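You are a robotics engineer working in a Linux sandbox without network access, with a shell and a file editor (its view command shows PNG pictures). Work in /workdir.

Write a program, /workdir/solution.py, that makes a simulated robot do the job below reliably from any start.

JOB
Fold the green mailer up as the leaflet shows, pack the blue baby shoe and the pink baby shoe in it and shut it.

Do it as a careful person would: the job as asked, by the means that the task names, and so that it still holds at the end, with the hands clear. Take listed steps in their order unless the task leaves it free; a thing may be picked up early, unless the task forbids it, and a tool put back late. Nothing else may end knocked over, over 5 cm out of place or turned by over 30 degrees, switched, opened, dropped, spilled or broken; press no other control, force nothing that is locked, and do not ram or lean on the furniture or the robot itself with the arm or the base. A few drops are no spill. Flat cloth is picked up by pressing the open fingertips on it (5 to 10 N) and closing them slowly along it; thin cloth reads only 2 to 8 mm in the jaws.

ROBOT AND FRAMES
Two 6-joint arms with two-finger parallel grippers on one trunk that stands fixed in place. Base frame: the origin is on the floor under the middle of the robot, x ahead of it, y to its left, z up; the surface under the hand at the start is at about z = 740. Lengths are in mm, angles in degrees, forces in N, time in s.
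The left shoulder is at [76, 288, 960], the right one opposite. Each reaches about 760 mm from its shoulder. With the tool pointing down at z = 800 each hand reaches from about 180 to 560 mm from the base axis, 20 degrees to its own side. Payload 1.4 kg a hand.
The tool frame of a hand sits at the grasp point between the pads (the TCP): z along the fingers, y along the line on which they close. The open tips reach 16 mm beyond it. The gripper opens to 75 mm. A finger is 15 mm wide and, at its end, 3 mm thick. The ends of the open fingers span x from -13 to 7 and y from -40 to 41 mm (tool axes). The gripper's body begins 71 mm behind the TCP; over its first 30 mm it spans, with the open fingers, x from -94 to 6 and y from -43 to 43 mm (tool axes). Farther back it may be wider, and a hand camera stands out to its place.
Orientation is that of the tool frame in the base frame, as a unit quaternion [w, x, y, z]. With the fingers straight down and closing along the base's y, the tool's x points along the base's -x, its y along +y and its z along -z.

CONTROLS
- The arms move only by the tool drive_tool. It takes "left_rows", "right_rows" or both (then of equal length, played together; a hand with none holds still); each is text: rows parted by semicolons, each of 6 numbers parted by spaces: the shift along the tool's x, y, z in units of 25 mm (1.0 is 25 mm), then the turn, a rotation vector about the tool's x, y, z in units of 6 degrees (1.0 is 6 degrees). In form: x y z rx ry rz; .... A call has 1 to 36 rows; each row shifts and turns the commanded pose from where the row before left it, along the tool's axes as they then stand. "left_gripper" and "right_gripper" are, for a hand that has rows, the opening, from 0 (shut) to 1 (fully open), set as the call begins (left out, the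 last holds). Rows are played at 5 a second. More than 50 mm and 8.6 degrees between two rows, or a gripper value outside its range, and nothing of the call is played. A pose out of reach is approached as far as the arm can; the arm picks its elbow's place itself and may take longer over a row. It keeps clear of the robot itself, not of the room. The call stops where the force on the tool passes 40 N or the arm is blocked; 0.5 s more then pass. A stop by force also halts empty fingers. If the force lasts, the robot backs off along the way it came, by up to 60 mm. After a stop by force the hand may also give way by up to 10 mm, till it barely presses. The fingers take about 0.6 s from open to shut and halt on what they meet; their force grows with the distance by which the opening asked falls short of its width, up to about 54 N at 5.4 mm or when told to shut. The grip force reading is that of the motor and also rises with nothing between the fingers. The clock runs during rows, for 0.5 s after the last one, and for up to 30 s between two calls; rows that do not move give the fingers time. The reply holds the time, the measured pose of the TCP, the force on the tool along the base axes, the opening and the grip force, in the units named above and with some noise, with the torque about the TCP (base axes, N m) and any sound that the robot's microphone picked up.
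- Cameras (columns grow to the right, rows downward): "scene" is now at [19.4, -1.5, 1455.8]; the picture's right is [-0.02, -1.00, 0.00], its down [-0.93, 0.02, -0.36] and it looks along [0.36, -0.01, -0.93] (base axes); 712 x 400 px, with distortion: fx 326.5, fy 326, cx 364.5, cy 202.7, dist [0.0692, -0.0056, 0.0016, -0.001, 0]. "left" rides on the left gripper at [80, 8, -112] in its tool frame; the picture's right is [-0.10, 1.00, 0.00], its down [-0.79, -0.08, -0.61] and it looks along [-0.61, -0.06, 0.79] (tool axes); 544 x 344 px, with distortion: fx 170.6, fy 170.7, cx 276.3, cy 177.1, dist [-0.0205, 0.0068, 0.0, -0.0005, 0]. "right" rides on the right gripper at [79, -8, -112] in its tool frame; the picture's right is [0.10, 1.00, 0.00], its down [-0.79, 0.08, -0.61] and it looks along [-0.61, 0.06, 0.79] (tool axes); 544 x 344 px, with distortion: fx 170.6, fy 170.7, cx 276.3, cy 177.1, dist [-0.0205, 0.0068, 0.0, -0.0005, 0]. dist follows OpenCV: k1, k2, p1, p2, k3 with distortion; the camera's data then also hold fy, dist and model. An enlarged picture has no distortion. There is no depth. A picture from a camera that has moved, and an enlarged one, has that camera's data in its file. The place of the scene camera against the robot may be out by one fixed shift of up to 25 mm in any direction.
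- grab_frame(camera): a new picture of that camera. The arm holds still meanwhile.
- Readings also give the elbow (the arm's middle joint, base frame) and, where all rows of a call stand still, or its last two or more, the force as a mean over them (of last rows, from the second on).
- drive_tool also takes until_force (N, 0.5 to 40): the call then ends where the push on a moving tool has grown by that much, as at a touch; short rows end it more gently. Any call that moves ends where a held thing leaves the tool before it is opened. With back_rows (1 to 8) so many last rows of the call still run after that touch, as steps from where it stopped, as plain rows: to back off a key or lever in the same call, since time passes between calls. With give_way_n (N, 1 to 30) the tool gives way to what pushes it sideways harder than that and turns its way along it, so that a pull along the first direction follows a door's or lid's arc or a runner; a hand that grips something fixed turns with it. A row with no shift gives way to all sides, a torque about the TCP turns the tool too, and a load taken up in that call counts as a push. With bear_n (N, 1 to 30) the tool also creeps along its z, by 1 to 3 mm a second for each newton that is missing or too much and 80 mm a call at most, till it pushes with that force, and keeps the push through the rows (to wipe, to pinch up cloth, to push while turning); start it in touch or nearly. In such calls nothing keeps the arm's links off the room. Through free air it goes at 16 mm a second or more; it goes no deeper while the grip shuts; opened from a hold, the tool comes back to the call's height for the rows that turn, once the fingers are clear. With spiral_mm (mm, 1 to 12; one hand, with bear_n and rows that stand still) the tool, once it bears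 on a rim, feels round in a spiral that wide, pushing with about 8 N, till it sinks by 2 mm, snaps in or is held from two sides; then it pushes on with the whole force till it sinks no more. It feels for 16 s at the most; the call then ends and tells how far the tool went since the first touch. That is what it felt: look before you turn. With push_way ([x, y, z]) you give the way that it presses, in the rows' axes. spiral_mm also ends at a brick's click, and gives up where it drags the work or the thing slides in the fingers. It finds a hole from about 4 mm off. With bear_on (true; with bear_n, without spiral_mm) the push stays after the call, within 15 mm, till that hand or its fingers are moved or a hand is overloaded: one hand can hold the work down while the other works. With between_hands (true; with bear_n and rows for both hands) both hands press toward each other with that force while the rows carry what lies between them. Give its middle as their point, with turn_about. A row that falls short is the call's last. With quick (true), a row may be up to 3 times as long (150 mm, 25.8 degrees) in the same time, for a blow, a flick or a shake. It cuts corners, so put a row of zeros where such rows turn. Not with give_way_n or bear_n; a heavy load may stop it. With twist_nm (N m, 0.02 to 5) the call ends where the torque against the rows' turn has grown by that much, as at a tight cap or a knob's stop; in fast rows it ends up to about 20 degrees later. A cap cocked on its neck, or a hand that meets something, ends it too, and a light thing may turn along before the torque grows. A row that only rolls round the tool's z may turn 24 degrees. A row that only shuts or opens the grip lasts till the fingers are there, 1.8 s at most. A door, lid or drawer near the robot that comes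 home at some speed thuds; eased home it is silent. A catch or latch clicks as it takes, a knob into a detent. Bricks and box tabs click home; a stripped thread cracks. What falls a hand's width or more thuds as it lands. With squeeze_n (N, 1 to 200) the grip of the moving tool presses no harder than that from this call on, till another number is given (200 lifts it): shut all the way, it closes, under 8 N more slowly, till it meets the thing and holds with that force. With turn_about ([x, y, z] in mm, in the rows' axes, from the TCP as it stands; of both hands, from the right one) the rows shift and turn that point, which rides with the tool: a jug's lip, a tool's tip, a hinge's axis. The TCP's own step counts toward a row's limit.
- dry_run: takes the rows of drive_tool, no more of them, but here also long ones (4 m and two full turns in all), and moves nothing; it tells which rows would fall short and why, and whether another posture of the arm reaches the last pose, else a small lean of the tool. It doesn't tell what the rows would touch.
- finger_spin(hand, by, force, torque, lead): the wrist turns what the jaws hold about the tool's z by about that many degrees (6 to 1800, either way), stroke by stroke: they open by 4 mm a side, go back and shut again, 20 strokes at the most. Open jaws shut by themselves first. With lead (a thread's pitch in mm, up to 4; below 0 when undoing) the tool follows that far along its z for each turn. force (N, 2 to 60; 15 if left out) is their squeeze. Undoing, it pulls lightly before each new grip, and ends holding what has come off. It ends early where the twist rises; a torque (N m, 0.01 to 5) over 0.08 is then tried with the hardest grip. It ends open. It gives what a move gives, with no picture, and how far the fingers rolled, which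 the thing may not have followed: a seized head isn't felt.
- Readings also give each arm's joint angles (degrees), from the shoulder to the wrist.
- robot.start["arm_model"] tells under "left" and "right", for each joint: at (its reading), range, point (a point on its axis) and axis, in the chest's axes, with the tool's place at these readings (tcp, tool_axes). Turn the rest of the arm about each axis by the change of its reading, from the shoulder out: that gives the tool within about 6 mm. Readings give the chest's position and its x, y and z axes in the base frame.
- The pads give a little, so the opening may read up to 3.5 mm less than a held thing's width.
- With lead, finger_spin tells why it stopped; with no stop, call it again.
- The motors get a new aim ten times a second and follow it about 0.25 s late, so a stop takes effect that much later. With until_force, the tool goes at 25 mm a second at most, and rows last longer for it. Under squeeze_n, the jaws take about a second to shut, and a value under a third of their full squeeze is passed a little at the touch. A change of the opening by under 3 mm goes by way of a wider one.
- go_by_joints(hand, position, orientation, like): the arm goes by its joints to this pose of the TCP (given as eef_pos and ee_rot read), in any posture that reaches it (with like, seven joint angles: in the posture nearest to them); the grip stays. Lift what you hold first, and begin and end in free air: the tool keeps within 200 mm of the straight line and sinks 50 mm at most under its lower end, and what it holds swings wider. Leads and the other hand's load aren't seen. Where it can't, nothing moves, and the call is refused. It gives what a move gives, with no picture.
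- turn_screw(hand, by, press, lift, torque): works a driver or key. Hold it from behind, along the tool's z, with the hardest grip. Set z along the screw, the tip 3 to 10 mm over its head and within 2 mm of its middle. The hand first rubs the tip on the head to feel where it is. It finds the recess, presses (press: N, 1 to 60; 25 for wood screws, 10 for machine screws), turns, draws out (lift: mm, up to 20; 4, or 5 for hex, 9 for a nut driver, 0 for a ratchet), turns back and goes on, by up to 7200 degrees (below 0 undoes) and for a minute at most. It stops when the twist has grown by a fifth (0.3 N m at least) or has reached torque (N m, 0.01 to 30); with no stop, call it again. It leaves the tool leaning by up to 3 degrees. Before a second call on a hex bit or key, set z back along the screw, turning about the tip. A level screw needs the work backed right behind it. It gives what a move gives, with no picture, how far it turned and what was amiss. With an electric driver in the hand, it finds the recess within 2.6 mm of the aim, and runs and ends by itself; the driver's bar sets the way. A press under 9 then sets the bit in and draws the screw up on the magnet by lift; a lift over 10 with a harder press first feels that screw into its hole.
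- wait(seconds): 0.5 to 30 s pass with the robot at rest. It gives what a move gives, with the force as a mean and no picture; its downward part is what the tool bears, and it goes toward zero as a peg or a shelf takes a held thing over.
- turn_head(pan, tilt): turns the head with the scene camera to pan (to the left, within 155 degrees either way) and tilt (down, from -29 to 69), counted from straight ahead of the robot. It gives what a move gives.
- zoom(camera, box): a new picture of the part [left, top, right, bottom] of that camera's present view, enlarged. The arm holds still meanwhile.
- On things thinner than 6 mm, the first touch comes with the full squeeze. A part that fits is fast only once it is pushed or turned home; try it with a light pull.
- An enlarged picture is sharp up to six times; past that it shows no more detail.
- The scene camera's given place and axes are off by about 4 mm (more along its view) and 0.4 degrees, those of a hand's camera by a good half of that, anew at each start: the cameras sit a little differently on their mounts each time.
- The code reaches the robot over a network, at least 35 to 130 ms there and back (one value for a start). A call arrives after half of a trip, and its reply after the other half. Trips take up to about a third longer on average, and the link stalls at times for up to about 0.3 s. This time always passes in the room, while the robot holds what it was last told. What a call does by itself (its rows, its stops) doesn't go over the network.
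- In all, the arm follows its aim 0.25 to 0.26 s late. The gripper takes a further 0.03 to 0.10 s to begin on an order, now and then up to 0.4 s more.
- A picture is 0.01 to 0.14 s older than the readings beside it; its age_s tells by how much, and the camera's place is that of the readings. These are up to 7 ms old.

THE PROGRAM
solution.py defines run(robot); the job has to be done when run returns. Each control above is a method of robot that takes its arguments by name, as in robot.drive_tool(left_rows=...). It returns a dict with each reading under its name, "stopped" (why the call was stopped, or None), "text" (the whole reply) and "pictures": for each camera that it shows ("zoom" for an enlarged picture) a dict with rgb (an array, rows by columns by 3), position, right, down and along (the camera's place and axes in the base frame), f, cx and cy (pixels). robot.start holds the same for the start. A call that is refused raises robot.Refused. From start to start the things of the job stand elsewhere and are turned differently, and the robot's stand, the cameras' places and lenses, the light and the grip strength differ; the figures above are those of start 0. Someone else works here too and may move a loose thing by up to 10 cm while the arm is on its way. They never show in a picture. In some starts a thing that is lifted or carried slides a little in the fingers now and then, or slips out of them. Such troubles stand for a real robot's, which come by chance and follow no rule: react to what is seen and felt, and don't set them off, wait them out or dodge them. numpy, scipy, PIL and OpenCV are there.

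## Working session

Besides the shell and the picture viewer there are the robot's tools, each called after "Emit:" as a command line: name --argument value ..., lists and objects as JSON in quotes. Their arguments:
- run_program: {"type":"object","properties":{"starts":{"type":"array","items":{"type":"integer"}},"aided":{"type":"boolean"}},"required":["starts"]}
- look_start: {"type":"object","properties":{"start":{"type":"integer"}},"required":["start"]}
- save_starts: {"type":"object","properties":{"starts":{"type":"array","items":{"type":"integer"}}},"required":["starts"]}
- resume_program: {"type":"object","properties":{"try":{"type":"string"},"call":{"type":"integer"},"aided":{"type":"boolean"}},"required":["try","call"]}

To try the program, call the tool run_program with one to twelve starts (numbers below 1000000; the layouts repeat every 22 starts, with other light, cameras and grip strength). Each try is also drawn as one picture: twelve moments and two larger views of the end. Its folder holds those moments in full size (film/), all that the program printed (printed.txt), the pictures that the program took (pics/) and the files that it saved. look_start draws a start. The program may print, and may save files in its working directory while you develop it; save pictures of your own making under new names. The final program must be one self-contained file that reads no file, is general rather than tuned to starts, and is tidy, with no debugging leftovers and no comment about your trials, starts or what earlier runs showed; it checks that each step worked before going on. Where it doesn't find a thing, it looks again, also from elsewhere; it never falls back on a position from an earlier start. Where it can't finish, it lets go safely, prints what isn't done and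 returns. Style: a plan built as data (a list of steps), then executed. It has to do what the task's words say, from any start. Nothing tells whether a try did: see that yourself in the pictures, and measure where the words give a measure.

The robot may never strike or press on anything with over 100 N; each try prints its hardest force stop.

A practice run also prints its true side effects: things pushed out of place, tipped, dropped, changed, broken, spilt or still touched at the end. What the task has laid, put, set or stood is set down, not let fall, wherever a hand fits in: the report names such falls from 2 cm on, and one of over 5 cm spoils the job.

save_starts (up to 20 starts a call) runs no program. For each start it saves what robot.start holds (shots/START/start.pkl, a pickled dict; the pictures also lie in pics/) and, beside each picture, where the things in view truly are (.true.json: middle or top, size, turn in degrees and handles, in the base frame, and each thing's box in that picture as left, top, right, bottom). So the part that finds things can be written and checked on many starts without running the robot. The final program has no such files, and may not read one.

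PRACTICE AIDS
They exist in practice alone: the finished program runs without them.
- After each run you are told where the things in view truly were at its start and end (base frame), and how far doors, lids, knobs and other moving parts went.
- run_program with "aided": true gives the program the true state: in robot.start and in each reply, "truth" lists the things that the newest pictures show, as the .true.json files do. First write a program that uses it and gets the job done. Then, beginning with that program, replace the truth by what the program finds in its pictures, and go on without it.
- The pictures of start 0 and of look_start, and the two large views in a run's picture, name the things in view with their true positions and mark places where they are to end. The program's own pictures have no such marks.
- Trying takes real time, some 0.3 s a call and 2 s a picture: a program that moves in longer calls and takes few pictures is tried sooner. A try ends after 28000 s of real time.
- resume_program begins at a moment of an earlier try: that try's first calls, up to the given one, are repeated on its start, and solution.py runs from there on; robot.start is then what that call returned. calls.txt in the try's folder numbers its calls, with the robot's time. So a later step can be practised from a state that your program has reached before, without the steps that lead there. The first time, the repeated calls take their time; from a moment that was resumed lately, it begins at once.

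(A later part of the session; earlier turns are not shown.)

```bash
cd /workdir/dev; cat p7.py; cat x.py; cat d1.py
```

```text
# ---------------------------------------------------------------- the plan

# work: what one hand does; hold: how the other hand holds the mailer meanwhile; least and most: the angles that creases
# have once the step is done; watch: the creases that may move in it, each with the span that it may move in.
Step = namedtuple("Step", "name hand work hold least watch most", defaults=(None, {}, None, {}))

WALLS = {"back": (20, 105), "front": (10, 105), "lid": (-10, 25), "left wing": (-25, 100)}
LID = {"lid": (-10, 25), "left wing": (-25, 110), "right wing": (-10, 110), "tuck": (-5, 80)}
NEAR_SIDE = (Job.pin, ON_NEAR_SIDE)


def ears(side):
    return {f"{side} front ear": (-20, 110), f"{side} back ear": (-20, 110)}


def edge_stage(crease, hand, flap, pin, least):
    return [Step(f"lift the edge of the {crease} flap", hand, (Job.pry, flap), (Job.pin, pin), {crease: least}, {crease: (0, 50)})]


def wall_stage(wall, work):
    watch = {**WALLS, f"left {wall} ear": (-20, 5), f"right {wall} ear": (-20, 5)}
    return [Step(f"fold the {wall} wall up", "left", (work,), NEAR_SIDE, {wall: 70}, watch)]


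def upright_steps(side, hold, least):
    return [Step("stand the back wall upright", "left", (Job.right_back,), NEAR_SIDE, {"back": least}, WALLS),
            Step("stand the front wall upright", side, (Job.right_front,), hold, {"front": least}, WALLS)]


def ear_stage(side):
    watch = {**WALLS, **ears(side)}
    turns = [Step(f"fold the {side} {wall} ear in", side, (Job.turn_ear, way), NEAR_SIDE, {f"{side} {wall} ear": 80}, watch)
             for wall, way in (("back", 1), ("front", -1))]
    return [step for work in turns for step in (*upright_steps(side, NEAR_SIDE, 80), work)]


def side_step(side, hold):
    return Step(f"fold the {side} wall over the ears until it clicks", side, (Job.roll_side,), hold,
                {f"{side} outer": 78, f"{side} top": 78}, {**WALLS, f"{side} outer": (0, 100), f"{side} inner": (0, 130)})


# Each stage is a list of steps. Steps that are done already are passed over; a stage that fails is begun again.
PLAN = [
    [Step("find the mailer", None, (Job.survey,))],
    [Step("learn the right arm's errors", "right", (Job.calibrate,))],
    [Step("learn the left arm's errors", "left", (Job.calibrate,))],
    [Step("find the shoes and a place to work", None, (Job.plan_room,)),
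     Step("set aside the shoes that are in the way", None, (Job.clear_way,)),
     Step("slide the mailer to that place", None, (Job.slide_blank,))],
    edge_stage("right inner", "right", INNER_EDGE, ON_FAR_SIDE, 10),
    edge_stage("left inner", "left", INNER_EDGE, ON_FAR_SIDE, 10),
    edge_stage("left wing", "left", WING_EDGE, ON_LID, 9),
    edge_stage("front", "left", FRONT_EDGE, ON_BASE_REAR, 20),
    [Step("lift the back wall", "left", (Job.lift_back,), (Job.pin, ON_BASE), {"back": 25}, {**WALLS, "back": (0, 70)})],
    wall_stage("back", Job.fold_back),
    wall_stage("front", Job.fold_front),
    ear_stage("left"),
    ear_stage("right"),
    [*upright_steps("left", NEAR_SIDE, 84), side_step("right", (Job.pin, IN_BOX))],
    [Step("lay the left wing back", "left", (Job.lay_wing,), (Job.clamp,), {}, WALLS, {"left wing": 6}),
     side_step("left", (Job.clamp,))],
    [Step("pack the blue shoe", None, (Job.pack, "blue"))],
    [Step("pack the pink shoe", None, (Job.pack, "pink"))],
    [Step("fold the left wing", "left", (Job.fold_wing,), (Job.clamp,), {"left wing": 75}, LID)],
    [Step("fold the right wing", "right", (Job.fold_wing,), (Job.clamp,), {"right wing": 75}, LID)],
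    [Step("fold the tuck", "right", (Job.fold_tuck,), (Job.back_up,), {"tuck": 30}, LID)],
    [Step("shut the lid", "right", (Job.shut_lid,), (Job.back_up,), {"lid": 84}, {"lid": (0, 98)})],
]
ATTEMPTS = 4


def is_done(job, step, share=1.0):
    folds = job.mailer.folds
    return (all(folds[crease] >= share * least for crease, least in step.least.items())
            and all(folds[crease] * share <= most for crease, most in step.most.items()))


def carry_out(job, step):
    arm = step.hand and getattr(job.hands, step.hand)
    if step.hold:
        job.withdraw(arm)
        job.take_hold(job.hands.other(arm), step.hold)
    step.work[0](job, arm, *step.work[1:])
    if step.hold:
        job.withdraw(arm)
        job.look(step.watch)
    if not is_done(job, step, 0.9):
        raise Failed("it measures " + ", ".join(f"{crease} {job.mailer.folds[crease]:.0f} degrees"
                                                for crease in {**step.least, **step.most}))


def run_stage(job, stage):
    for _ in range(ATTEMPTS):
        try:
            for step in stage:
                if not (step.hold and is_done(job, step)):
                    carry_out(job, step)
            return True
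        except Failed as trouble:
            print(f"Trouble in the step '{step.name}': {trouble}.")
            job.recover(step.watch)
    return False


def run(robot):
    job = Job(robot)
    for number, stage in enumerate(PLAN):
        if not run_stage(job, stage):
            print("Not done: " + "; ".join(later[-1].name for later in PLAN[number:]) + ".")
            break
    job.clear_hands()
ATTEMPTS=2
def cam(job,arm): job.robot.grab_frame(camera=arm.name)
hook(Job,'raise_side',lambda r,j,a: (peek(j,'raised'),cam(j,a)))
hook(Job,'seat',lambda r,j,a,s: (peek(j,'seated %s w%.0f'%(r,a.opening))),lambda j,a,s: (st(j,a),peek(j,'seat'),cam(j,a)))


# ---- dev hooks
import pickle, io, base64, zlib, traceback, time
np.set_printoptions(precision=1, suppress=True, linewidth=200)
class Tap:
    def __init__(s, robot, n=0): s.r=robot; s.n=n; s.start=robot.start; s.Refused=robot.Refused; s.t=0; s.truth={t['name']:t for t in robot.start.get('truth',[])}; s.fresh=set()
    def __getattr__(s,name):
        f=getattr(s.r,name)
        def call(**k):
            r=f(**k); s.n+=1; s.t=r.get('time',s.t)
            if r.get('truth') and r.get('pictures'): s.truth.update({t['name']:t for t in r['truth']}); s.fresh={t['name'] for t in r['truth']}
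            return r
        return call
class Pk(pickle.Pickler):
    def persistent_id(s,o):
        if isinstance(o,Tap): return 'robot'
        if isinstance(o,np.ndarray) and o.size>50000 and o.dtype==np.float32: return 'None'
        if isinstance(o,type) and globals().get(o.__name__) is o and not o.__module__.startswith(('numpy','scipy')): return o.__name__
        if callable(o) and getattr(o,'__qualname__','').startswith('Job.'): return o.__qualname__
def ck(job,name):
    with open(f'ck_{name}_{job.robot.n}.pkl','wb') as f: Pk(f).dump(job)
def unck(robot):
    tap=Tap(robot,RESUME[1])
    class Up(pickle.Unpickler):
        def persistent_load(s,k): return tap if k=='robot' else eval(k)
    job=Up(io.BytesIO(zlib.decompress(base64.b64decode(RESUME[2])))).load()
    for a,h in job.holds.items(): job.holds[a]=next(s.hold for st in PLAN for s in st if s.hold and repr(s.hold)==repr(h))
    return job
def short(n):
    n=n.replace('green mailer ','').replace(' wall','').replace('lid wing','wing')
    return 'tuck' if 'tuck' in n else n
def abbr(n):
    w=n.split(); return ''.join(x[0].upper() for x in w[:-1])+w[-1][:3]
def log(*a):
    with open('log.txt','a') as f: print(*a,file=f)
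def state(job,watch=()):
    m=job.mailer; T=job.robot.truth; t=T.get('green mailer'); s='[%d %.0fs]'%(job.robot.n,job.robot.t)
    if m: s+=' %.0f,%.0f,%.0f'%(m.x,m.y,m.yaw)
    if m and t: s+=' d(%.0f,%.0f,%.0f)'%(m.x-t['centre'][0],m.y-t['centre'][1],wrap(m.yaw-t['yaw']))+(' tilt%s'%t['tilt'] if t.get('tilt') else '')
    true={short(k):v['now'] for k,v in T.items() if 'now' in v}; last=job.__dict__.setdefault('dev_last',{})
    for n in (m.folds if m else ()):
        pair=(m.folds[n],true.get(n,m.folds[n]))
        if np.abs(np.subtract(pair,last.get(n,(0,0)))).max()>2.5: last[n]=pair; s+=' %s=%.0f/%.0f'%(abbr(n),*pair)
    return s
def st(job,arm,say=''):
    h=job.hands; log('    [%d]'%job.robot.n,say,arm.name[0],'aim',h.aimed(arm),'err',h.where(arm)-h.aimed(arm),'F',h.felt(arm),'w%.0f'%arm.opening)
def peek(job,say=''):
    job.eyes.mailer_view(job.mailer); log('    peek',say,state(job))
def hook(cls,name,after=None,before=None):
    f=getattr(cls,name)
    def g(*a,**k):
        if before: before(*a,**k)
        r=f(*a,**k)
        if after: after(r,*a,**k)
        return r
    g.__qualname__=f.__qualname__+'_'; setattr(cls,name,g)
_carry_out=carry_out
def carry_out(job,step):
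    try: _carry_out(job,step)
    except Failed as e:
        log('  FAILED',step.name,'::',str(e)[:150],[f.name+':%d'%f.lineno for f in traceback.extract_tb(e.__traceback__)][2:-1],state(job))
        for a in job.hands.both: st(job,a)
        if job.mailer: peek(job)
        raise
    log(step.name[:34],state(job))
_arm_errors=arm_errors
def arm_errors(arm,s,b):
    r=_arm_errors(arm,s,b); arm.dev_fit=np.array(r[1]); return r
hook(Arm,'allow_for',lambda r,a,e: log('  errors',e,'misfit',a.dev_fit))
hook(Room,'route',lambda r,s,b,g,sh: log('  front',s.front,'left',s.left,'route',r.round().tolist(),'gap',round(s.gap(s.swept(r))),[(x.colour,x.at[:2].round().tolist(),round(x.heading)) for x in sh]))
hook(Job,'stroke',lambda r,j,g: log('  stroke',g,pose_of(j.mailer)))
hook(Job,'pick_up',lambda r,j,a,c: (log('  picked',r.at,round(r.heading),j.robot.truth.get(c+' baby shoe',{}).get('centre')),st(j,a)))
hook(Job,'set_down',lambda r,j,a,f: log('  set down',a.aim.at))
def run(robot):
    job=unck(robot) if RESUME else Job(Tap(robot))
    first=int(RESUME[0]) if RESUME else 0; DEVJOB.append(job)
    globals().get('prepare',lambda j:0)(job)
    for number,stage in list(enumerate(PLAN))[first:LAST]:
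        if not run_stage(job,stage): print('gave up at',number); break
        ck(job,number+1)
    else:
        if LAST is not None: return
    job.clear_hands()
_take=Hands.take
def take(s,reply):
    _take(s,reply)
    fn=[f.name for f in traceback.extract_stack() if f.name in Job.__dict__ or f.name in('touch','press','settle','grip')]
    with open('trace.txt','a') as f:
        print(s.robot.n,'%.1f'%s.robot.t,'>'.join(fn[-2:]),*[f'| {a.name[0]} {s.aimed(a)} e{s.where(a)-s.aimed(a)} F{s.felt(a)} w{a.opening:.0f} q{a.angles.round().astype(int)}'.replace('[ ','[').replace('[ ','[') for a in s.both],reply.get('stopped') or '',' '.join(l for l in reply['text'].splitlines() if 'heard' in l),file=f)
Hands.take=take
_measure=measure
def measure(pic,m,doubts):
    t0=time.process_time(); r=_measure(pic,m,doubts)
    if doubts and DEVJOB:
        tap=DEVJOB[0].robot; true={short(k):v['now'] for k,v in tap.truth.items() if 'now' in v and k in tap.fresh}
        sh=dict(rgb=pic.rgb.astype(np.uint8),position=pic.eye,right=pic.axes[:,0],down=pic.axes[:,1],along=pic.axes[:,2],f=pic.focal[0],cx=pic.centre[0],cy=pic.centre[1])
        with open(f'look_{tap.n}.pkl','wb') as f: pickle.dump((sh,pic.wood,(m.x,m.y,m.yaw,m.folds),doubts,true,r.folds,time.process_time()-t0),f)
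    return r
DEVJOB=[]
```

```bash
cd /workdir/dev; sed -n 298,340p p6.py; cat p2.py
```

```text
            return Way(at, tool(ramp((85, 130), (68, 35)), ramp((60, 90), (160, 178)), ramp((60, 90), (-110, -92))))

        first = min(self.mailer.folds["back"], 80) - 12
        self.hands.travel(arm, vec(200, 0, 150), Way(swing(first).at + 70 * U, swing(first).axes), opening=0)
        self.bend(arm, swing, first, 160, 80, pace=15)
        self.hands.move(arm, swing(80).at + 80 * U)

    def fold_front(self, arm):
        def swing(angle):
            low = max(0, 1 - angle / 60)
            at = vec(30, -63.7, 1.3 - 11 * low) + (58 + 12 * low) * ray(-V, angle) + 4 * ray(-V, angle - 90)
            return Way(at, tool(np.interp(angle, (30, 120), (16, 3)), 90, 0), 3 * ray(-V, angle + 90) - 2 * low * ray(-V, angle))

        first = min(self.mailer.folds["front"], 75)
        start = swing(first)
        self.hands.travel(arm, vec(180, 0, 160), Way(vec(130, -125, 120), tool(8, 90, 0)), start.at + vec(0, -15, 45),
                          start.at - 15 * V, opening=0)
        self.bend(arm, swing, first, 160, 75, pace=12)
        self.hands.move(arm, swing(75).at + 50 * Z, vec(160, -100, 130))

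    def turn_ear(self, arm, way):
        """Swings an ear far into the box, pushing low down, where the wall that bears it does not give."""
        def swing(angle, push=3):
            along, behind = turn(Z, -way * angle) @ U, turn(Z, -way * angle) @ V * way
            toward, camera = (np.interp(angle, (0, 50, 90, 125, 150), values) for values in EAR_STANCES[way])
            return Way(vec(84.2, 65 * way, 15) + 44 * along + 5 * behind, tool(55, toward, camera),
                       -push * np.clip(angle / 30, 0, 1) * behind)

        hands, first = self.hands, min(self.mailer.folds[f"{arm.name} {'back' if way > 0 else 'front'} ear"], 10) - 28
        start = swing(first)
        outward = 0.75 * max(way, 0) * V - start.axes[:, 2]
        hands.travel(arm, *[Way(start.at + back * outward, start.axes) for back in (80, 40)], opening=0)
        hands.move(arm, *map(swing, steps(first, 152, 10)), pace=10, rest=1)
        hands.wait(10)
        hands.move(arm, *[swing(angle, 0) for angle in steps(145, 45, 12)], vec(185, 40 * way, 70), pace=10)

    def right_back(self, arm):
        def swing(angle):
            return vec(98, 63.7, 1.3) + 146 * ray(V, angle) + 14 * ray(V, angle - 90)

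        first = min(self.mailer.folds["back"] - 10, 70)
        self.hands.travel(arm, vec(200, 0, 150), Way(swing(first) + 75 * U, tool(68, 160, -110)), opening=0)
        self.hands.move(arm, *map(swing, steps(first, 95, 6)), pace=15, rest=2)

# ---------------------------------------------------------------- arms

JOINTS = [0, 1, 3, 4, 5, 6]
JOINT_STIFFNESS = vec(200, 200, 200, 28, 13, 8)  # N m per radian

FULL_OPENING = 75.0
SHUT_TIP = vec(-1, 0, 16)

# A point of a path: where the working point of the hand is, the tool's axes and the force that it bears with.
Way = namedtuple("Way", "at axes force", defaults=(None, np.zeros(3)))


class Chain:
    """The kinematics of one arm, in the base frame."""

    def __init__(self, model, chest):
        self.zero = np.array(model["at"], float)[JOINTS]
        self.limits = np.array(model["range"], float)[JOINTS]
        self.points = np.array(model["point"], float)[JOINTS] + chest
        self.axes = np.array(model["axis"], float)[JOINTS]
        self.axes /= np.linalg.norm(self.axes, axis=1)[:, None]
        self.tcp = np.array(model["tcp"], float) + chest
        self.tool = Rotation.from_matrix(np.array(model["tool_axes"], float).T).as_matrix()

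    def amended(self, errors):
        """The chain with these errors: six joint offsets, the foot's shift and tilt, and the two long links' lengths."""
        chain, tilt = copy(self), rotmat(np.radians([*errors[9:11], 0]))
        points = np.vstack([self.points, self.tcp])
        for joint, more in zip((2, 3), errors[11:13]):
            points[joint:] += more * unit(self.points[joint] - self.points[joint - 1])
        points = (points - points[0]) @ tilt.T + points[0] + errors[6:9]
        chain.zero, chain.points, chain.tcp = self.zero - errors[:6], points[:6], points[6]
        chain.axes, chain.tool = self.axes @ tilt.T, tilt @ self.tool
        return chain

    def forward(self, q):
        rot, shift, points, axes = np.eye(3), np.zeros(3), [], []
        for angle, axis, point in zip(q - self.zero, self.axes, self.points):
            points.append(rot @ point + shift)
            axes.append(rot @ axis)
            step = turn(axis, angle)
            shift = shift + rot @ (point - step @ point)
            rot = rot @ step
        return rot @ self.tcp + shift, rot @ self.tool, np.array(points), np.array(axes)

    def inverse(self, at, axes, q):
        """The joint angles of a pose, and how many degrees they stay inside their limits."""
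        for _ in range(40):
            tcp, rot, points, joint_axes = self.forward(q)
            miss = np.r_[at - tcp, 150 * rotvec(axes @ rot.T)]
            if np.abs(miss).max() < 0.05:
                break
            jac = np.r_[np.cross(joint_axes, tcp - points).T, 150 * joint_axes.T]
            change = np.degrees(np.linalg.solve(jac.T @ jac + 25 * np.eye(6), jac.T @ miss))
            q = q + change * min(1, 20 / np.abs(change).max())
            q[2] = max(q[2], -10)
        if np.abs(miss).max() > 1:
            return q, -99.0
        return q, min((q - self.limits[:, 0]).min(), (self.limits[:, 1] - q).min())


class Arm:
    """One arm. Its paths are given in its own view of the mailer frame, where u counts toward its own side."""
    load = None
    squeezing = False

    def __init__(self, start, name):
        self.name, self.side = name, 1 if name == "right" else -1
        self.mirror = np.diag([self.side, 1, 1.0])
        self.tool_mirror = np.diag([1, self.side, 1.0])
        self.chain = self.true_chain = Chain(start["arm_model"][name], vec(*start["chest position"]))
        self.errors = np.zeros(19)  # those of the chain, then the shift and turn of the camera on its mount
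        self.tip = SHUT_TIP
        self.read(start)
        self.start_over()

    def read(self, reply):
        w, x, y, z = reply[self.name + "_ee_rot"]
        self.reading = vec(*reply[self.name + "_eef_pos"]), Rotation.from_quat([x, y, z, w]).as_matrix()
        self.angles = self.chain.inverse(*self.reading, vec(*reply[self.name + "_joint angles"])[JOINTS])[0]
        self.force = vec(*reply[self.name + "_wrist_force"])
        self.opening = float(reply[self.name + "_gripper_width"])

    def start_over(self):
        """Takes the measured pose for the commanded one."""
        self.told, self.told_angles, self.bias = self.reading, self.angles, np.zeros(3)
        self.aim = Way(*self.actual())

    def actual(self):
        tcp, axes = self.true_chain.forward(self.angles)[:2]
        return tcp + axes @ self.tip, axes

    def allow_for(self, errors):
        self.errors, self.true_chain = errors, self.chain.amended(errors)
        tcp, axes = self.true_chain.forward(self.told_angles)[:2]
        self.aim = Way(tcp + axes @ self.tip, axes)

    def offset(self, at):
        """How far from a point the hand is found when its readings put it there."""
        return self.true_chain.forward(self.chain.inverse(at, tool(0, 0, 180), self.chain.zero)[0])[0] - at

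    def margin(self, at, axes):
        """How many degrees the joints stay inside their limits with the shut fingertips at a pose."""
        return self.true_chain.inverse(at - axes @ SHUT_TIP, axes, self.chain.zero)[1]

    def work_with(self, tip):
        """Makes another point of the hand the one that paths move."""
        tip = self.tool_mirror @ tip
        self.aim = self.aim._replace(at=self.aim.at + self.aim.axes @ (tip - self.tip))
        self.tip = tip

    def row_to(self, way):
        """The row that takes the hand to a way point (base frame), allowing for the arm's errors and its give."""
        at = way.at + self.bias
        q, margin = self.true_chain.inverse(at - way.axes @ self.tip, way.axes, self.told_angles)
        _, _, points, axes = self.true_chain.forward(q)
        torques = np.cross(axes, at - points) @ way.force / 1000
        goal, goal_axes = self.chain.forward(q + np.degrees(torques / JOINT_STIFFNESS))[:2]
        if margin < 0:
            raise Failed(f"the {self.name} hand cannot reach {np.round(way.at)}")
        at, axes = self.told
        self.told, self.told_angles = (goal, goal_axes), q
        return np.r_[axes.T @ (goal - at) / 25, np.degrees(rotvec(axes.T @ goal_axes)) / 6]


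def tip_corner(arm):
    """How far the fingertip's lowest corner lies under its middle."""
    return np.abs(arm.aim.axes[2]) @ [6, 3, 0]


class Hands:
    """Moves the two arms along paths given in the mailer frame."""

    def __init__(self, robot):
        self.robot = robot
        self.left, self.right = Arm(robot.start, "left"), Arm(robot.start, "right")
        self.both = self.left, self.right
        self.frame = Mailer(390, 0, -90)
        self.heard = ""

    def other(self, arm):
        return self.left if arm is self.right else self.right

    def to_base(self, arm, way, axes):
        way = way if isinstance(way, Way) else Way(way)
        rot = self.frame.axes @ arm.mirror
        axes = axes if way.axes is None else rot @ way.axes @ arm.tool_mirror
        return Way(self.frame.origin + rot @ np.asarray(way.at, float), axes, rot @ np.asarray(way.force, float))

    def own(self, arm, point):
        return arm.mirror @ self.frame.axes.T @ (point - self.frame.origin)

    def where(self, arm):
        return self.own(arm, arm.actual()[0])

    def aimed(self, arm):
        return self.own(arm, arm.aim.at)

    def felt(self, arm):
        return arm.mirror @ self.frame.axes.T @ arm.force

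    def move(self, arm, *path, opening=None, **how):
        self.move_together({arm: path}, {} if opening is None else {arm: opening}, **how)

    def move_together(self, paths, openings=None, **how):
        aims = {}
        for arm, path in paths.items():
            aims[arm] = [arm.aim]
            for way in path:
                aims[arm].append(self.to_base(arm, way, aims[arm][-1].axes))
        self.follow(aims, openings, **how)

    def follow(self, aims, openings=None, pace=30, rest=0, **extra):
        """Plays way points (base frame) at so many mm a row, all arms in step, then `rest` still rows."""
        ways = {arm: [] for arm in aims}
        for k in range(1, max(map(len, aims.values()))):
            legs = {arm: (aim[min(k, len(aim)) - 1], aim[min(k, len(aim) - 1)]) for arm, aim in aims.items()}
            count = 1 + int(max(max(np.linalg.norm(b.at - a.at) / pace, np.linalg.norm(b.force - a.force) / 3,
                                    np.degrees(np.linalg.norm(rotvec(a.axes.T @ b.axes))) / 7) for a, b in legs.values()))
            for arm, (a, b) in legs.items():
                swing = rotvec(a.axes.T @ b.axes)
                ways[arm] += [Way(a.at + t * (b.at - a.at), a.axes @ rotmat(t * swing), a.force + t * (b.force - a.force))
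                              for t in np.arange(1, count + 1) / count]
        before = {arm: (arm.told, arm.told_angles) for arm in aims}
        try:
            rows = {arm: [arm.row_to(way) for way in ways[arm]] + [np.zeros(6)] * rest for arm in aims}
        except Failed:
            for arm in aims:
                arm.told, arm.told_angles = before[arm]
            raise
        for arm in aims:
            arm.aim = aims[arm][-1]
        extra.update({arm.name + "_gripper": width / FULL_OPENING for arm, width in (openings or {}).items()})
        for k in range(0, max(map(len, rows.values())), 36):
            biases = {arm: arm.bias for arm in aims}
            try:
                self.drive({arm: part[k:k + 36] for arm, part in rows.items()}, extra)
            except Slipped as slip:
                if any(arm.load for arm in aims):
                    raise
                left = {arm: ways[arm][min(k + slip.row, len(ways[arm])) - 1:] for arm in aims}
                for arm in aims:
                    arm.bias = biases[arm]
                return self.follow({arm: [arm.aim._replace(force=left[arm][0].force)] + left[arm] for arm in aims},
                                   None, pace + 0.1, rest, **extra)

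    def drive(self, rows, extra):
        texts = {arm.name + "_rows": ";".join(" ".join(f"{x:.4f}" for x in row) for row in part)
                 for arm, part in rows.items()}
        reply = self.robot.drive_tool(**texts, **extra)
        self.take(reply)
        short = [line for line in reply["text"].splitlines() if "out of reach" in line]
        if reply["stopped"] or short:
            for arm in rows:
                arm.start_over()
            why = reply["stopped"] or short[0]
            if "left the tool" in why:
                row = re.search(r"row (\d+)", why)
                raise Slipped(int(row[1]) if row else 36)
            raise Failed(f"a move was cut short ({why})")

    def grip(self, arm, opening, rows=5, newtons=200):
        arm.squeezing = newtons < 200
        self.follow({arm: [arm.aim] * 2}, {arm: opening}, rest=rows - 1, squeeze_n=newtons)

    def wait(self, seconds):
        self.take(self.robot.wait(seconds=seconds))

    def take(self, reply):
        for arm in self.both:
            arm.read(reply)
        self.heard += "".join(line for line in reply["text"].splitlines() if "sound" in line or "heard" in line)

    def settle(self, *arms, within=0.8, tries=3):
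        """Works off what the joints' friction leaves between the aim and the hand."""
        for _ in range(tries):
            misses = {arm: arm.actual()[0] - arm.aim.at for arm in arms}
            if max(np.abs(miss).max() for miss in misses.values()) < within:
                break
            for arm, miss in misses.items():
                arm.bias = np.clip(arm.bias - 0.9 * miss, -15, 15)
            self.follow({arm: [arm.aim] * 2 for arm in arms}, rest=1)

    def travel(self, arm, *path, **how):
        """A move through free air, which needs none of the last pose's corrections."""
        arm.bias = np.zeros(3)
        self.move(arm, *path, **how)

    def touch(self, arm, at):
        """Sets the hand down near a point; returns the height at which it just touches, or 0 beyond the table."""
        at = at + tip_corner(arm) * Z
        self.move(arm, at + 8 * Z, pace=15, rest=2)
        self.settle(arm, within=1.2, tries=2)
        for height in (2, -2, -6, -10, -14):
            self.move(arm, at + height * Z, pace=4, rest=2)
            if arm.force[2] > 3.5:
                return self.where(arm)[2] + (arm.force[2] - 2) / 7.5
        return 0

    def press(self, points, newtons, brace=(0, 0, 0)):
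        """Bears down with shut fingertips on a point for each arm, and sideways with the force `brace`."""
        points = {arm: at + tip_corner(arm) * Z for arm, at in points.items()}
        self.move_together({arm: [at - Z] for arm, at in points.items()}, pace=3, rest=1)
        asked = dict.fromkeys(points, 0)
        for _ in range(4):
            for arm in points:
                asked[arm] += min(0.6 * (newtons - arm.force[2]), 10)
            self.move_together({arm: [Way(at - Z, None, brace - asked[arm] * Z)] for arm, at in points.items()},
                               pace=3, rest=1)
            if min(arm.force[2] for arm in points) > 0.85 * newtons:
                return
```

```bash
cd /workdir/dev; cat p0.py p1.py
```

```text
"""Folds the green mailer, packs both baby shoes in it and shuts it."""
import re
from collections import namedtuple
from contextlib import suppress
from copy import copy
from functools import cached_property
from itertools import product

import cv2
import numpy as np
from scipy import ndimage
from scipy.optimize import least_squares, minimize
from scipy.spatial.distance import cdist
from scipy.spatial.transform import Rotation

TABLE_Z = 740.0
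U, V, Z = np.eye(3)


class Failed(Exception):
    """A step did not reach its goal."""


class Slipped(Failed):
    """What the jaws had between them has left them."""

    def __init__(self, row):
        super().__init__("the thing slipped out of the fingers")
        self.row = row


# ---------------------------------------------------------------- geometry

def vec(*values):
    return np.array(values, float)


def unit(v):
    return np.asarray(v, float) / np.linalg.norm(v)


def sin(deg):
    return np.sin(np.radians(deg))


def cos(deg):
    return np.cos(np.radians(deg))


def wrap(deg):
    return (deg + 180) % 360 - 180


def turn(axis, deg):
    x, y, z = unit(axis)
    k = np.array([[0, -z, y], [z, 0, -x], [-y, x, 0]])
    return np.eye(3) + sin(deg) * k + (1 - cos(deg)) * k @ k


def rotvec(matrix):
    return Rotation.from_matrix(matrix).as_rotvec()


def rotmat(vector):
    return Rotation.from_rotvec(vector).as_matrix()


def grip_axes(along, camera):
    """Tool axes with the fingers pointing `along` and the hand's camera on the side `camera`."""
    z = unit(along)
    x = unit(camera - np.dot(camera, z) * z)
    return np.column_stack([x, np.cross(z, x), z])


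def tool(lean, toward, camera):
    """Tool axes: the fingers lean from straight down toward one azimuth, the camera stands toward another."""
    return turn([sin(toward), -cos(toward), 0], lean) @ grip_axes(-Z, vec(cos(camera), sin(camera), 0))


def steps(first, last, pitch):
    return np.linspace(first, last, int(np.ceil(abs(last - first) / pitch)) + 1)


# ---------------------------------------------------------------- the mailer
# Mailer frame: origin under the middle of the base, u to the right, v toward the lid, z up.

CARD = 2.6
Panel = namedtuple("Panel", "parent hinge out outline")


def both_halves(half):
    return half + [(-u, v) for u, v in half[::-1]]


def cut_blank():
    """The panels of the flat blank: each one's parent, a point of its crease, the way out from it and its outline."""
    ear = [(84.2, 67), (139.5, 67), (143.5, 71), (143.5, 118.3), (119, 132), (84.2, 134.3)]
    wing = [(77, 138), (86, 139.5), (97, 144.5), (108, 152), (119, 163), (130, 177), (139.5, 191.5), (139.5, 230),
            (77, 253)]
    panels = {
        "base": (None, (0, 0), V, both_halves([(87.6, -63.7), (87.6, 63.7)])),
        "front": ("base", (0, -63.7), -V, both_halves([(5, -126), (11, -136), (84.2, -136), (84.2, -63.7)])),
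        "back": ("base", (0, 63.7), V, both_halves([(84.2, 63.7), (84.2, 136)])),
        "lid": ("back", (0, 136), V, both_halves([(77, 136), (77, 259)])),
        "tuck": ("lid", (0, 259), V, both_halves([(71.7, 259), (71.7, 303), (70, 311), (66, 318), (59, 323), (50, 325)])),
    }
    for name, side in (("right", 1), ("left", -1)):
        for part, parent, outline in (
                ("front ear", "front", [(u, -v) for u, v in ear[::-1]]),
                ("back ear", "back", ear),
                ("wing", "lid", wing),
                ("outer", "base", [(87.6, -65), (160.6, -65), (160.6, 65), (87.6, 65)]),
                ("top", name + " outer", [(160.6, -61), (166.6, -61), (166.6, 61), (160.6, 61)]),
                ("inner", name + " top", [(166.6, -61), (236.8, -57.5), (236.8, 57.5), (166.6, 61)])):
            panels[f"{name} {part}"] = (parent, (side * outline[0][0], 0), side * U,
                                        [(side * u, v) for u, v in outline[::side]])
    return {name: Panel(parent, vec(*hinge, CARD / 2), out, np.array([(u, v, CARD / 2) for u, v in outline]))
            for name, (parent, hinge, out, outline) in panels.items()}


PANELS = cut_blank()


def draw_blank():
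    """A map of the flat blank, two cells to the mm, that holds the index of the panel in each cell."""
    cells = np.full((1400, 1400), -1, np.int16)
    for index, panel in enumerate(PANELS.values()):
        cv2.fillPoly(cells, [np.round(panel.outline[:, 1::-1] * 2 + 700).astype(np.int32)], index)
    return cells


BLANK = draw_blank()


def panel_at(points):
    cell = np.clip(points[..., :2] * 2 + 700.5, 0, 1399).astype(int)
    return BLANK[cell[..., 0], cell[..., 1]]


Rim = namedtuple("Rim", "panel at along out crease")


def trace_rims(pitch=5):
    """Points on the outlines of all panels, the ways along and out there, and the crease that runs there, if any."""
    found = []
    for index, panel in enumerate(PANELS.values()):
        for a, b in zip(panel.outline, np.roll(panel.outline, -1, 0)):
            count = int(np.linalg.norm(b - a) / pitch)
            found += [(index, a + (b - a) * (k + 0.5) / count, unit(b - a)) for k in range(count)]
    index, at, along = map(np.array, zip(*found))
    out = np.cross(along, Z)
    neighbour = panel_at(at + out)
    return Rim(index, at, along, out, np.where(neighbour < 0, -1, np.maximum(index, neighbour)))


RIMS = trace_rims()


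def carried_by(name):
    """A panel and all those that hang on it."""
    return [name] + [other for child, panel in PANELS.items() if panel.parent == name for other in carried_by(child)]


class Mailer:
    """Where the mailer lies (base frame) and how far each crease is folded."""

    def __init__(self, x, y, yaw, folds=()):
        self.x, self.y, self.yaw = x, y, yaw
        self.origin, self.axes = vec(x, y, TABLE_Z), turn(Z, yaw)
        self.folds = {**dict.fromkeys(PANELS, 0.0), **dict(folds)}

    def changed(self, shift=(0, 0, 0), folds=()):
        return Mailer(self.x + shift[0], self.y + shift[1], self.yaw + shift[2], {**self.folds, **dict(folds)})

    @cached_property
    def placements(self):
        """For each panel, the turn and shift that take it from the flat blank to the base frame."""
        placed = {None: (self.axes, self.origin)}
        for name, panel in PANELS.items():
            rot, shift = placed[panel.parent]
            fold = turn(vec(panel.out[1], -panel.out[0], 0), self.folds[name])
            placed[name] = rot @ fold, shift + rot @ (panel.hinge - fold @ panel.hinge)
        del placed[None]
        return placed

    @cached_property
    def stacked(self):
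        return [np.array(column) for column in zip(*self.placements.values())]

    def place(self, panel, points):
        """Takes points of the flat blank, each on the panel with the given index, to the base frame."""
        rots, shifts = self.stacked
        return np.einsum("nij,nj->ni", rots[panel], points) + shifts[panel]

    def hits(self, eye, points):
        """For each point, how far along the line from the eye to it the first panel lies (1 is at the point)."""
        rots, shifts = self.stacked
        starts, rays = (eye - shifts)[:, None] @ rots, (points - eye) @ rots
        shares = (CARD / 2 - starts[..., 2]) / (rays[..., 2] + 1e-9)
        hit = panel_at(starts + shares[..., None] * rays) == np.arange(len(PANELS))[:, None]
        return np.where(hit & (shares > 0), shares, np.inf).min(0)

    def edges(self, eye):
        """The cuts and the sharp creases that show from the eye, on the card's faces toward it."""
        rots, shifts = self.stacked
        facing = np.sign(((eye - shifts) * rots[:, :, 2]).sum(1) - CARD / 2)
        rim = select(RIMS, np.abs([*self.folds.values(), 90])[RIMS.crease] > 25)
        rim = rim._replace(at=rim.at + facing[rim.panel, None] * CARD / 2 * Z)
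        return select(rim, self.hits(eye, self.place(rim.panel, rim.at)) > 0.995)

    def outline(self, eye, names=PANELS):
        """The edges of the named panels that stand out against the table."""
        rim = self.edges(eye)
        beyond = [self.hits(eye, self.place(rim.panel, rim.at + gap * rim.out)) for gap in (2.5, 7)]
        return select(rim, np.isinf(beyond).all(0) & np.isin(list(PANELS), list(names))[rim.panel])


def select(columns, which):
    return type(columns)(*(column[which] for column in columns))
```

```bash
cd /workdir; ls runs/080_start14 | head -50; ls runs/080_start14/pics | tail -30; grep -n -E "^(44[5-9]|45[0-9]|46[0-9]) " runs/080_start14/trace.txt | cut -c1-260; tail -20 runs/080_start14/log.txt | cut -c1-250
```

```text
calls.txt
ck_10_272.pkl
ck_11_279.pkl
ck_12_296.pkl
ck_13_336.pkl
ck_14_393.pkl
ck_15_452.pkl
ck_1_4.pkl
ck_2_25.pkl
ck_3_46.pkl
ck_4_111.pkl
ck_5_135.pkl
ck_6_159.pkl
ck_7_182.pkl
ck_8_237.pkl
ck_9_256.pkl
film
film.png
log.txt
look_135.pkl
look_159.pkl
look_182.pkl
look_206.pkl
look_213.pkl
look_237.pkl
look_256.pkl
look_272.pkl
look_279.pkl
look_285.pkl
look_290.pkl
look_296.pkl
look_310.pkl
look_323.pkl
look_336.pkl
look_349.pkl
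look_393.pkl
look_408.pkl
look_452.pkl
pics
printed.txt
solution.py
trace.txt
506_zoom.json
506_zoom.png
512_scene.json
512_scene.png
513_zoom.json
513_zoom.png
514_zoom.json
514_zoom.png
517_zoom.json
517_zoom.png
536_zoom.json
536_zoom.png
537_zoom.json
537_zoom.png
538_zoom.json
538_zoom.png
543_zoom.json
543_zoom.png
545_scene.json
545_scene.png
546_zoom.json
546_zoom.png
547_zoom.json
547_zoom.png
550_zoom.json
550_zoom.png
557_zoom.json
557_zoom.png
568_zoom.json
568_zoom.png
368:445 1012.3 roll_side>seat | l [80.1 23.   8. ] e[2.7 6.2 8.6] F[2.9 -9.9 24. ] w10 q[36  33 120  -2 113  27] | r [84.8 -13.   47. ] e[0.7  1.5 -1.7] F[0.6 0.2 7.2] w9 q[46  19 137 -13 119  37]  
369:446 1013.3 roll_side>seat | l [80.1 23.   6. ] e[3.1 6.2 9.8] F[2.4 -10.6  27.7] w10 q[36  33 120  -2 113  27] | r [84.8 -13.   47. ] e[0.7  1.5 -1.7] F[0.4 1.1 7.4] w9 q[46  19 137 -13 119  37]  
370:447 1014.2 roll_side>seat | l [80.1 23.   4. ] e[3.5  5.9 10.3] F[1.4 -10.1  30. ] w10 q[36  34 120  -2 113  27] | r [84.8 -13.   47. ] e[0.6  1.5 -1.7] F[1.2 -0.6  7.1] w9 q[46  19 137 -13 119  37]  heard: click, click
371:448 1015.6 roll_side>seat | l [80.1 23.  16. ] e[1.5 6.8 2. ] F[0.1 0.3 0.9] w10 q[36  33 120  -2 112  27] | r [84.8 -13.   47. ] e[0.9  1.5 -1.7] F[1.5 -3.9 11.3] w9 q[46  19 137 -13 119  37]  
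372:450 1017.5 let_go>grip | l [80.1 23.  16. ] e[-0.7  5.7  1.3] F[-1.8 -0.2  0.9] w32 q[36  33 120  -2 111  27] | r [84.8 -13.   47. ] e[0.9  1.5 -1.6] F[1.8 -3.2 10.1] w9 q[46  19 137 -13 119  37]  
373:451 1020.6 withdraw | l [230. -20. 125.] e[4.2  7.8 -2. ] F[-0.4 -2.1 -0.1] w32 q[-7  29  97  62  56 -10] | r [84.8 -13.   47. ] e[0.9  1.5 -1.6] F[2.  -2.1  8.9] w9 q[46  19 137 -13 119  37]  
374:453 1041.6 withdraw>let_go | l [232.8 -25.1 125. ] e[2.8 1.7 1.3] F[-0.3 -0.8  0.1] w32 q[-8  30  97  64  55 -12] | r [81.9 -14.8  49. ] e[1.1  3.5 -0.2] F[-0.2  0.6 -2.3] w9 q[46  18 137 -13 120  36]  
375:454 1043.3 let_go>grip | l [232.8 -25.1 125. ] e[2.8 1.7 1.3] F[0.1 -0.7  0.1] w32 q[-8  30  96  64  55 -12] | r [81.9 -14.8  49. ] e[0.  4.7 0.7] F[0.4  0.1 -1.8] w31 q[46  18 137 -13 119  37]  
376:455 1046.4 park>withdraw | l [232.8 -25.1 125. ] e[2.7 1.6 1.3] F[-0.5 -0.5  0.3] w32 q[-8  30  96  64  55 -12] | r [230. -20. 125.] e[3.5 11.1 -2.1] F[0.  -1.  -0.2] w31 q[-7  23 105  51  55  -7]  
377:456 1048.4 seek_shoe>park | l [432.5 -119.6  210. ] e[-3.7  5.3 -1.3] F[1.3 1.8 1.3] w32 q[-28  10  96  79  87 -30] | r [447.5 -115.4  210. ] e[-7.   5.2  2.1] F[1.2 1.1 0.4] w31 q[-32   4 101  72  88 -31]  
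378:460 1050.2 pick_up>park | l [432.5 -119.6  210. ] e[-0.9  4.  -1.1] F[0.7 1.3 0.3] w32 q[-28   9  97  79  88 -31] | r [447.5 -115.4  210. ] e[-4.   3.3  2.4] F[1.2 2.8 0.1] w31 q[-32   4 101  72  89 -32]  
379:461 1053.0 pack>pick_up | l [327.2  72.2 110. ] e[1.2 2.4 3.1] F[-0.9 -4.8 -0.4] w75 q[-5 49 59 76 88 -9] | r [447.5 -115.4  210. ] e[-4.   3.2  2.4] F[0.9 1.8 0.7] w31 q[-32   4 101  72  89 -32]  
380:463 1054.8 pack>pick_up | l [330.5  74.3  70. ] e[-0.5  1.2  4.3] F[0.1 -1.6  1.1] w75 q[-5 52 63 70 88 -9] | r [447.5 -115.4  210. ] e[-4.   3.1  2.4] F[1.3 1.5 0.6] w31 q[-32   4 101  72  89 -32]  
381:464 1055.8 pick_up>settle | l [330.5  74.3  70. ] e[0.2 -0.1 -0.5] F[0.  0.1 1.3] w75 q[-5 53 63 69 88 -9] | r [447.5 -115.4  210. ] e[-4.   3.1  2.4] F[1.  2.  0.3] w31 q[-32   4 101  72  89 -32]  
382:465 1058.0 pack>pick_up | l [330.5  74.3  18. ] e[-0.3  1.7  0.3] F[0.9 -0.1  0.9] w75 q[-5 57 67 61 88 -9] | r [447.5 -115.4  210. ] e[-4.   3.   2.4] F[0.2 1.9 0. ] w31 q[-32   4 101  72  89 -32]  
383:466 1058.9 pick_up>settle | l [330.5  74.3  18. ] e[0.4 -0.1 -1.5] F[0.  1.4 0.7] w75 q[-5 57 68 60 88 -9] | r [447.5 -115.4  210. ] e[-4.   3.   2.4] F[1.1 1.1 0.2] w31 q[-32   4 101  72  89 -32]  
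384:467 1063.1 pick_up>grip | l [330.5  74.3  18. ] e[-0.7 -0.1 -1.4] F[-0.4  1.2  0.9] w35 q[-5 57 68 60 88 -9] | r [447.5 -115.4  210. ] e[-4.   3.   2.5] F[0.8  1.  -0.2] w31 q[-32   4 101  72  89 -32]  
385:468 1064.1 pack>pick_up | l [330.5  74.3  33. ] e[-0.4 -0.4 -7.2] F[-0.1  1.1 -1.7] w35 q[-5 56 68 62 88 -9] | r [447.5 -115.4  210. ] e[-4.1  3.   2.5] F[0.6  0.5 -0.5] w31 q[-32   4 101  72  89 -32]  
386:469 1068.1 pack | l [175.  27.  33.] e[0.5 -0.1 -0.9] F[-0.8  3.7 -1.2] w35 q[23  43  90  53  88 -69] | r [447.5 -115.4  210. ] e[-4.   2.9  2.5] F[0.9  1.  -0.1] w31 q[-32   4 101  72  89 -32]  
lay the left wing back [408 943s] 384,10,-90 d(-5,5,0) bac=83/84 Lwin=3/19
    peek raised [429 993s] 385,10,-90 d(-6,6,0) Rinn=85/103 LBear=88/90 Lwin=3/1 Lout=0/90 Ltop=0/14 Linn=13/81
    [437]  l aim [74.8 22.  27.4] err [-3.9  4.2  3.5] F [-1.5  0.5  2.5] w38
    peek seat [438 1004s] 385,10,-90 d(-7,7,0) Ltop=0/10 Linn=13/137
    peek seated True w10 [449 1016s] 385,10,-90 d(-7,8,0) LFear=88/90 Ltop=0/80 Linn=13/100
fold the left wall over the ears u [452 1021s] 388,7,-90 d(-4,5,-0) Lout=89/90 Ltop=90/79 Linn=90/100
  picked [463.4 337.1 740. ] 0 [469.0, 336.0, 768.0]
    [468]  l aim [330.5  74.3  33. ] err [-0.4 -0.4 -7.2] F [-0.1  1.1 -1.7] w35
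  set down [392.5   6.9 849.2]
  FAILED pack the blue shoe :: the blue shoe does not show in the box [] [482 1087s] 325,-87,-100 d(57,54,-37) Rtop=90/76 Lwin=2/5
    [482]  l aim [299.1   0.3 130. ] err [ 3.2 -1.3  2.3] F [0.1 1.8 0.5] w44
    [482]  r aim [356.9   9.6 210. ] err [-4.5  2.   2.7] F [0.5 0.4 0. ] w31
    peek  [483 1087s] 325,-87,-100 d(57,54,-37)
  picked [411.2   8.5 740. ] 271 [414.0, 1.0, 768.0]
    [500]  l aim [ 65.5 195.4  33. ] err [-0.2  1.3 -4.9] F [-3.2  0.8 -1.8] w34
  FAILED pack the blue shoe :: the left hand cannot reach [ 261. -103.  847.] ['pack:1457', 'move:384', 'move_together:392', 'follow:407'] [501 1118s] 263,-135,-65 d(-5,6,-2) bac=88/84
    [501]  l aim [175.  27.  33.] err [-0.8  9.1  0.1] F [-1.2  0.1 -1.1] w34
    [501]  r aim [ 278.9 -124.7  210. ] err [-2.3  4.2  2.8] F [0.4 0.1 0.2] w31
    peek  [502 1118s] 263,-135,-65 d(-4,8,-45) bac=88/91 lid=-1/17 Rtop=90/81 Rinn=85/98 Lwin=2/-3 Ltop=90/84 Linn=90/95
  set down [201.4  57.6 851. ]
```

```bash
cd /workdir; grep -E "^(45[0-9]|46[0-2])" runs/080_start14/calls.txt | cut -c1-200; ls runs/080_start14/pics | grep png | tail -22 | tr '\n' ' '; ls runs/080_start14/film; cat dev/pic.py; cat dev/mont.py; cd dev; python3 mont.py 2 800 ../runs/080_start14/pics/506_zoom.png ../runs/080_start14/pics/512_scene.png ../runs/080_start14/pics/513_zoom.png ../runs/080_start14/pics/514_zoom.png
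```

```text
450 1017.5 s drive_tool
451 1020.6 s drive_tool
452 1020.6 s zoom
453 1041.6 s drive_tool
454 1043.3 s drive_tool
455 1046.4 s drive_tool
456 1048.4 s drive_tool
457 1048.5 s grab_frame
458 1048.6 s zoom
459 1049.0 s zoom
460 1050.2 s drive_tool
461 1053.0 s drive_tool
462 1053.1 s zoom
461_zoom.png 472_zoom.png 483_zoom.png 484_left.png 492_zoom.png 493_left.png 503_zoom.png 506_zoom.png 512_scene.png 513_zoom.png 514_zoom.png 517_zoom.png 536_zoom.png 537_zoom.png 538_zoom.png 543_zoom.png 545_scene.png 546_zoom.png 547_zoom.png 550_zoom.png 557_zoom.png 568_zoom.png 00_0s.png
01_39s.png
02_85s.png
03_112s.png
04_188s.png
05_262s.png
06_405s.png
07_570s.png
08_716s.png
09_844s.png
10_1042s.png
11_1139s.png
#!/usr/bin/env python3
# pic.py RUN cols width call... : montage of the pictures taken at those calls
import sys,glob,subprocess
d=glob.glob(f'/workdir/runs/{sys.argv[1]}')[0]
calls=[int(l.split()[0]) for l in open(d+'/calls.txt') if l.split()[-1] in('zoom','grab_frame')]
fs=sorted(glob.glob(d+'/pics/*.png')); fs=[f for f in fs if not f.split('/')[-1].startswith('000')]
z=[f for f in fs if 'zoom' in f]; zc=[int(l.split()[0]) for l in open(d+'/calls.txt') if l.split()[-1]=='zoom']
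M=dict(zip(zc[::-1],z[::-1]))
if __name__=='__main__': subprocess.run(['python3','/workdir/dev/mont.py',*sys.argv[2:4],*[M[min(M,key=lambda k:abs(k-int(c)))] for c in sys.argv[4:]]])
#!/usr/bin/env python3
import sys,glob
from PIL import Image,ImageDraw
# mont.py cols width files...
c=int(sys.argv[1]); w=int(sys.argv[2]); fs=[f for a in sys.argv[3:] for f in sorted(glob.glob(a))]
ims=[Image.open(f).convert('RGB') for f in fs]
ims=[i.resize((w,int(i.height*w/i.width)),Image.LANCZOS) for i in ims]
h=max(i.height for i in ims)
W=Image.new('RGB',(w*c,h*((len(ims)+c-1)//c)))
for k,(i,f) in enumerate(zip(ims,fs)):
    ImageDraw.Draw(i).text((3,3),f.split('/')[-1],fill=(255,255,0)); W.paste(i,(w*(k%c),h*(k//c)))
W.save('/workdir/pics/m.png'); print(W.size,len(fs))
(1600, 898) 4
```

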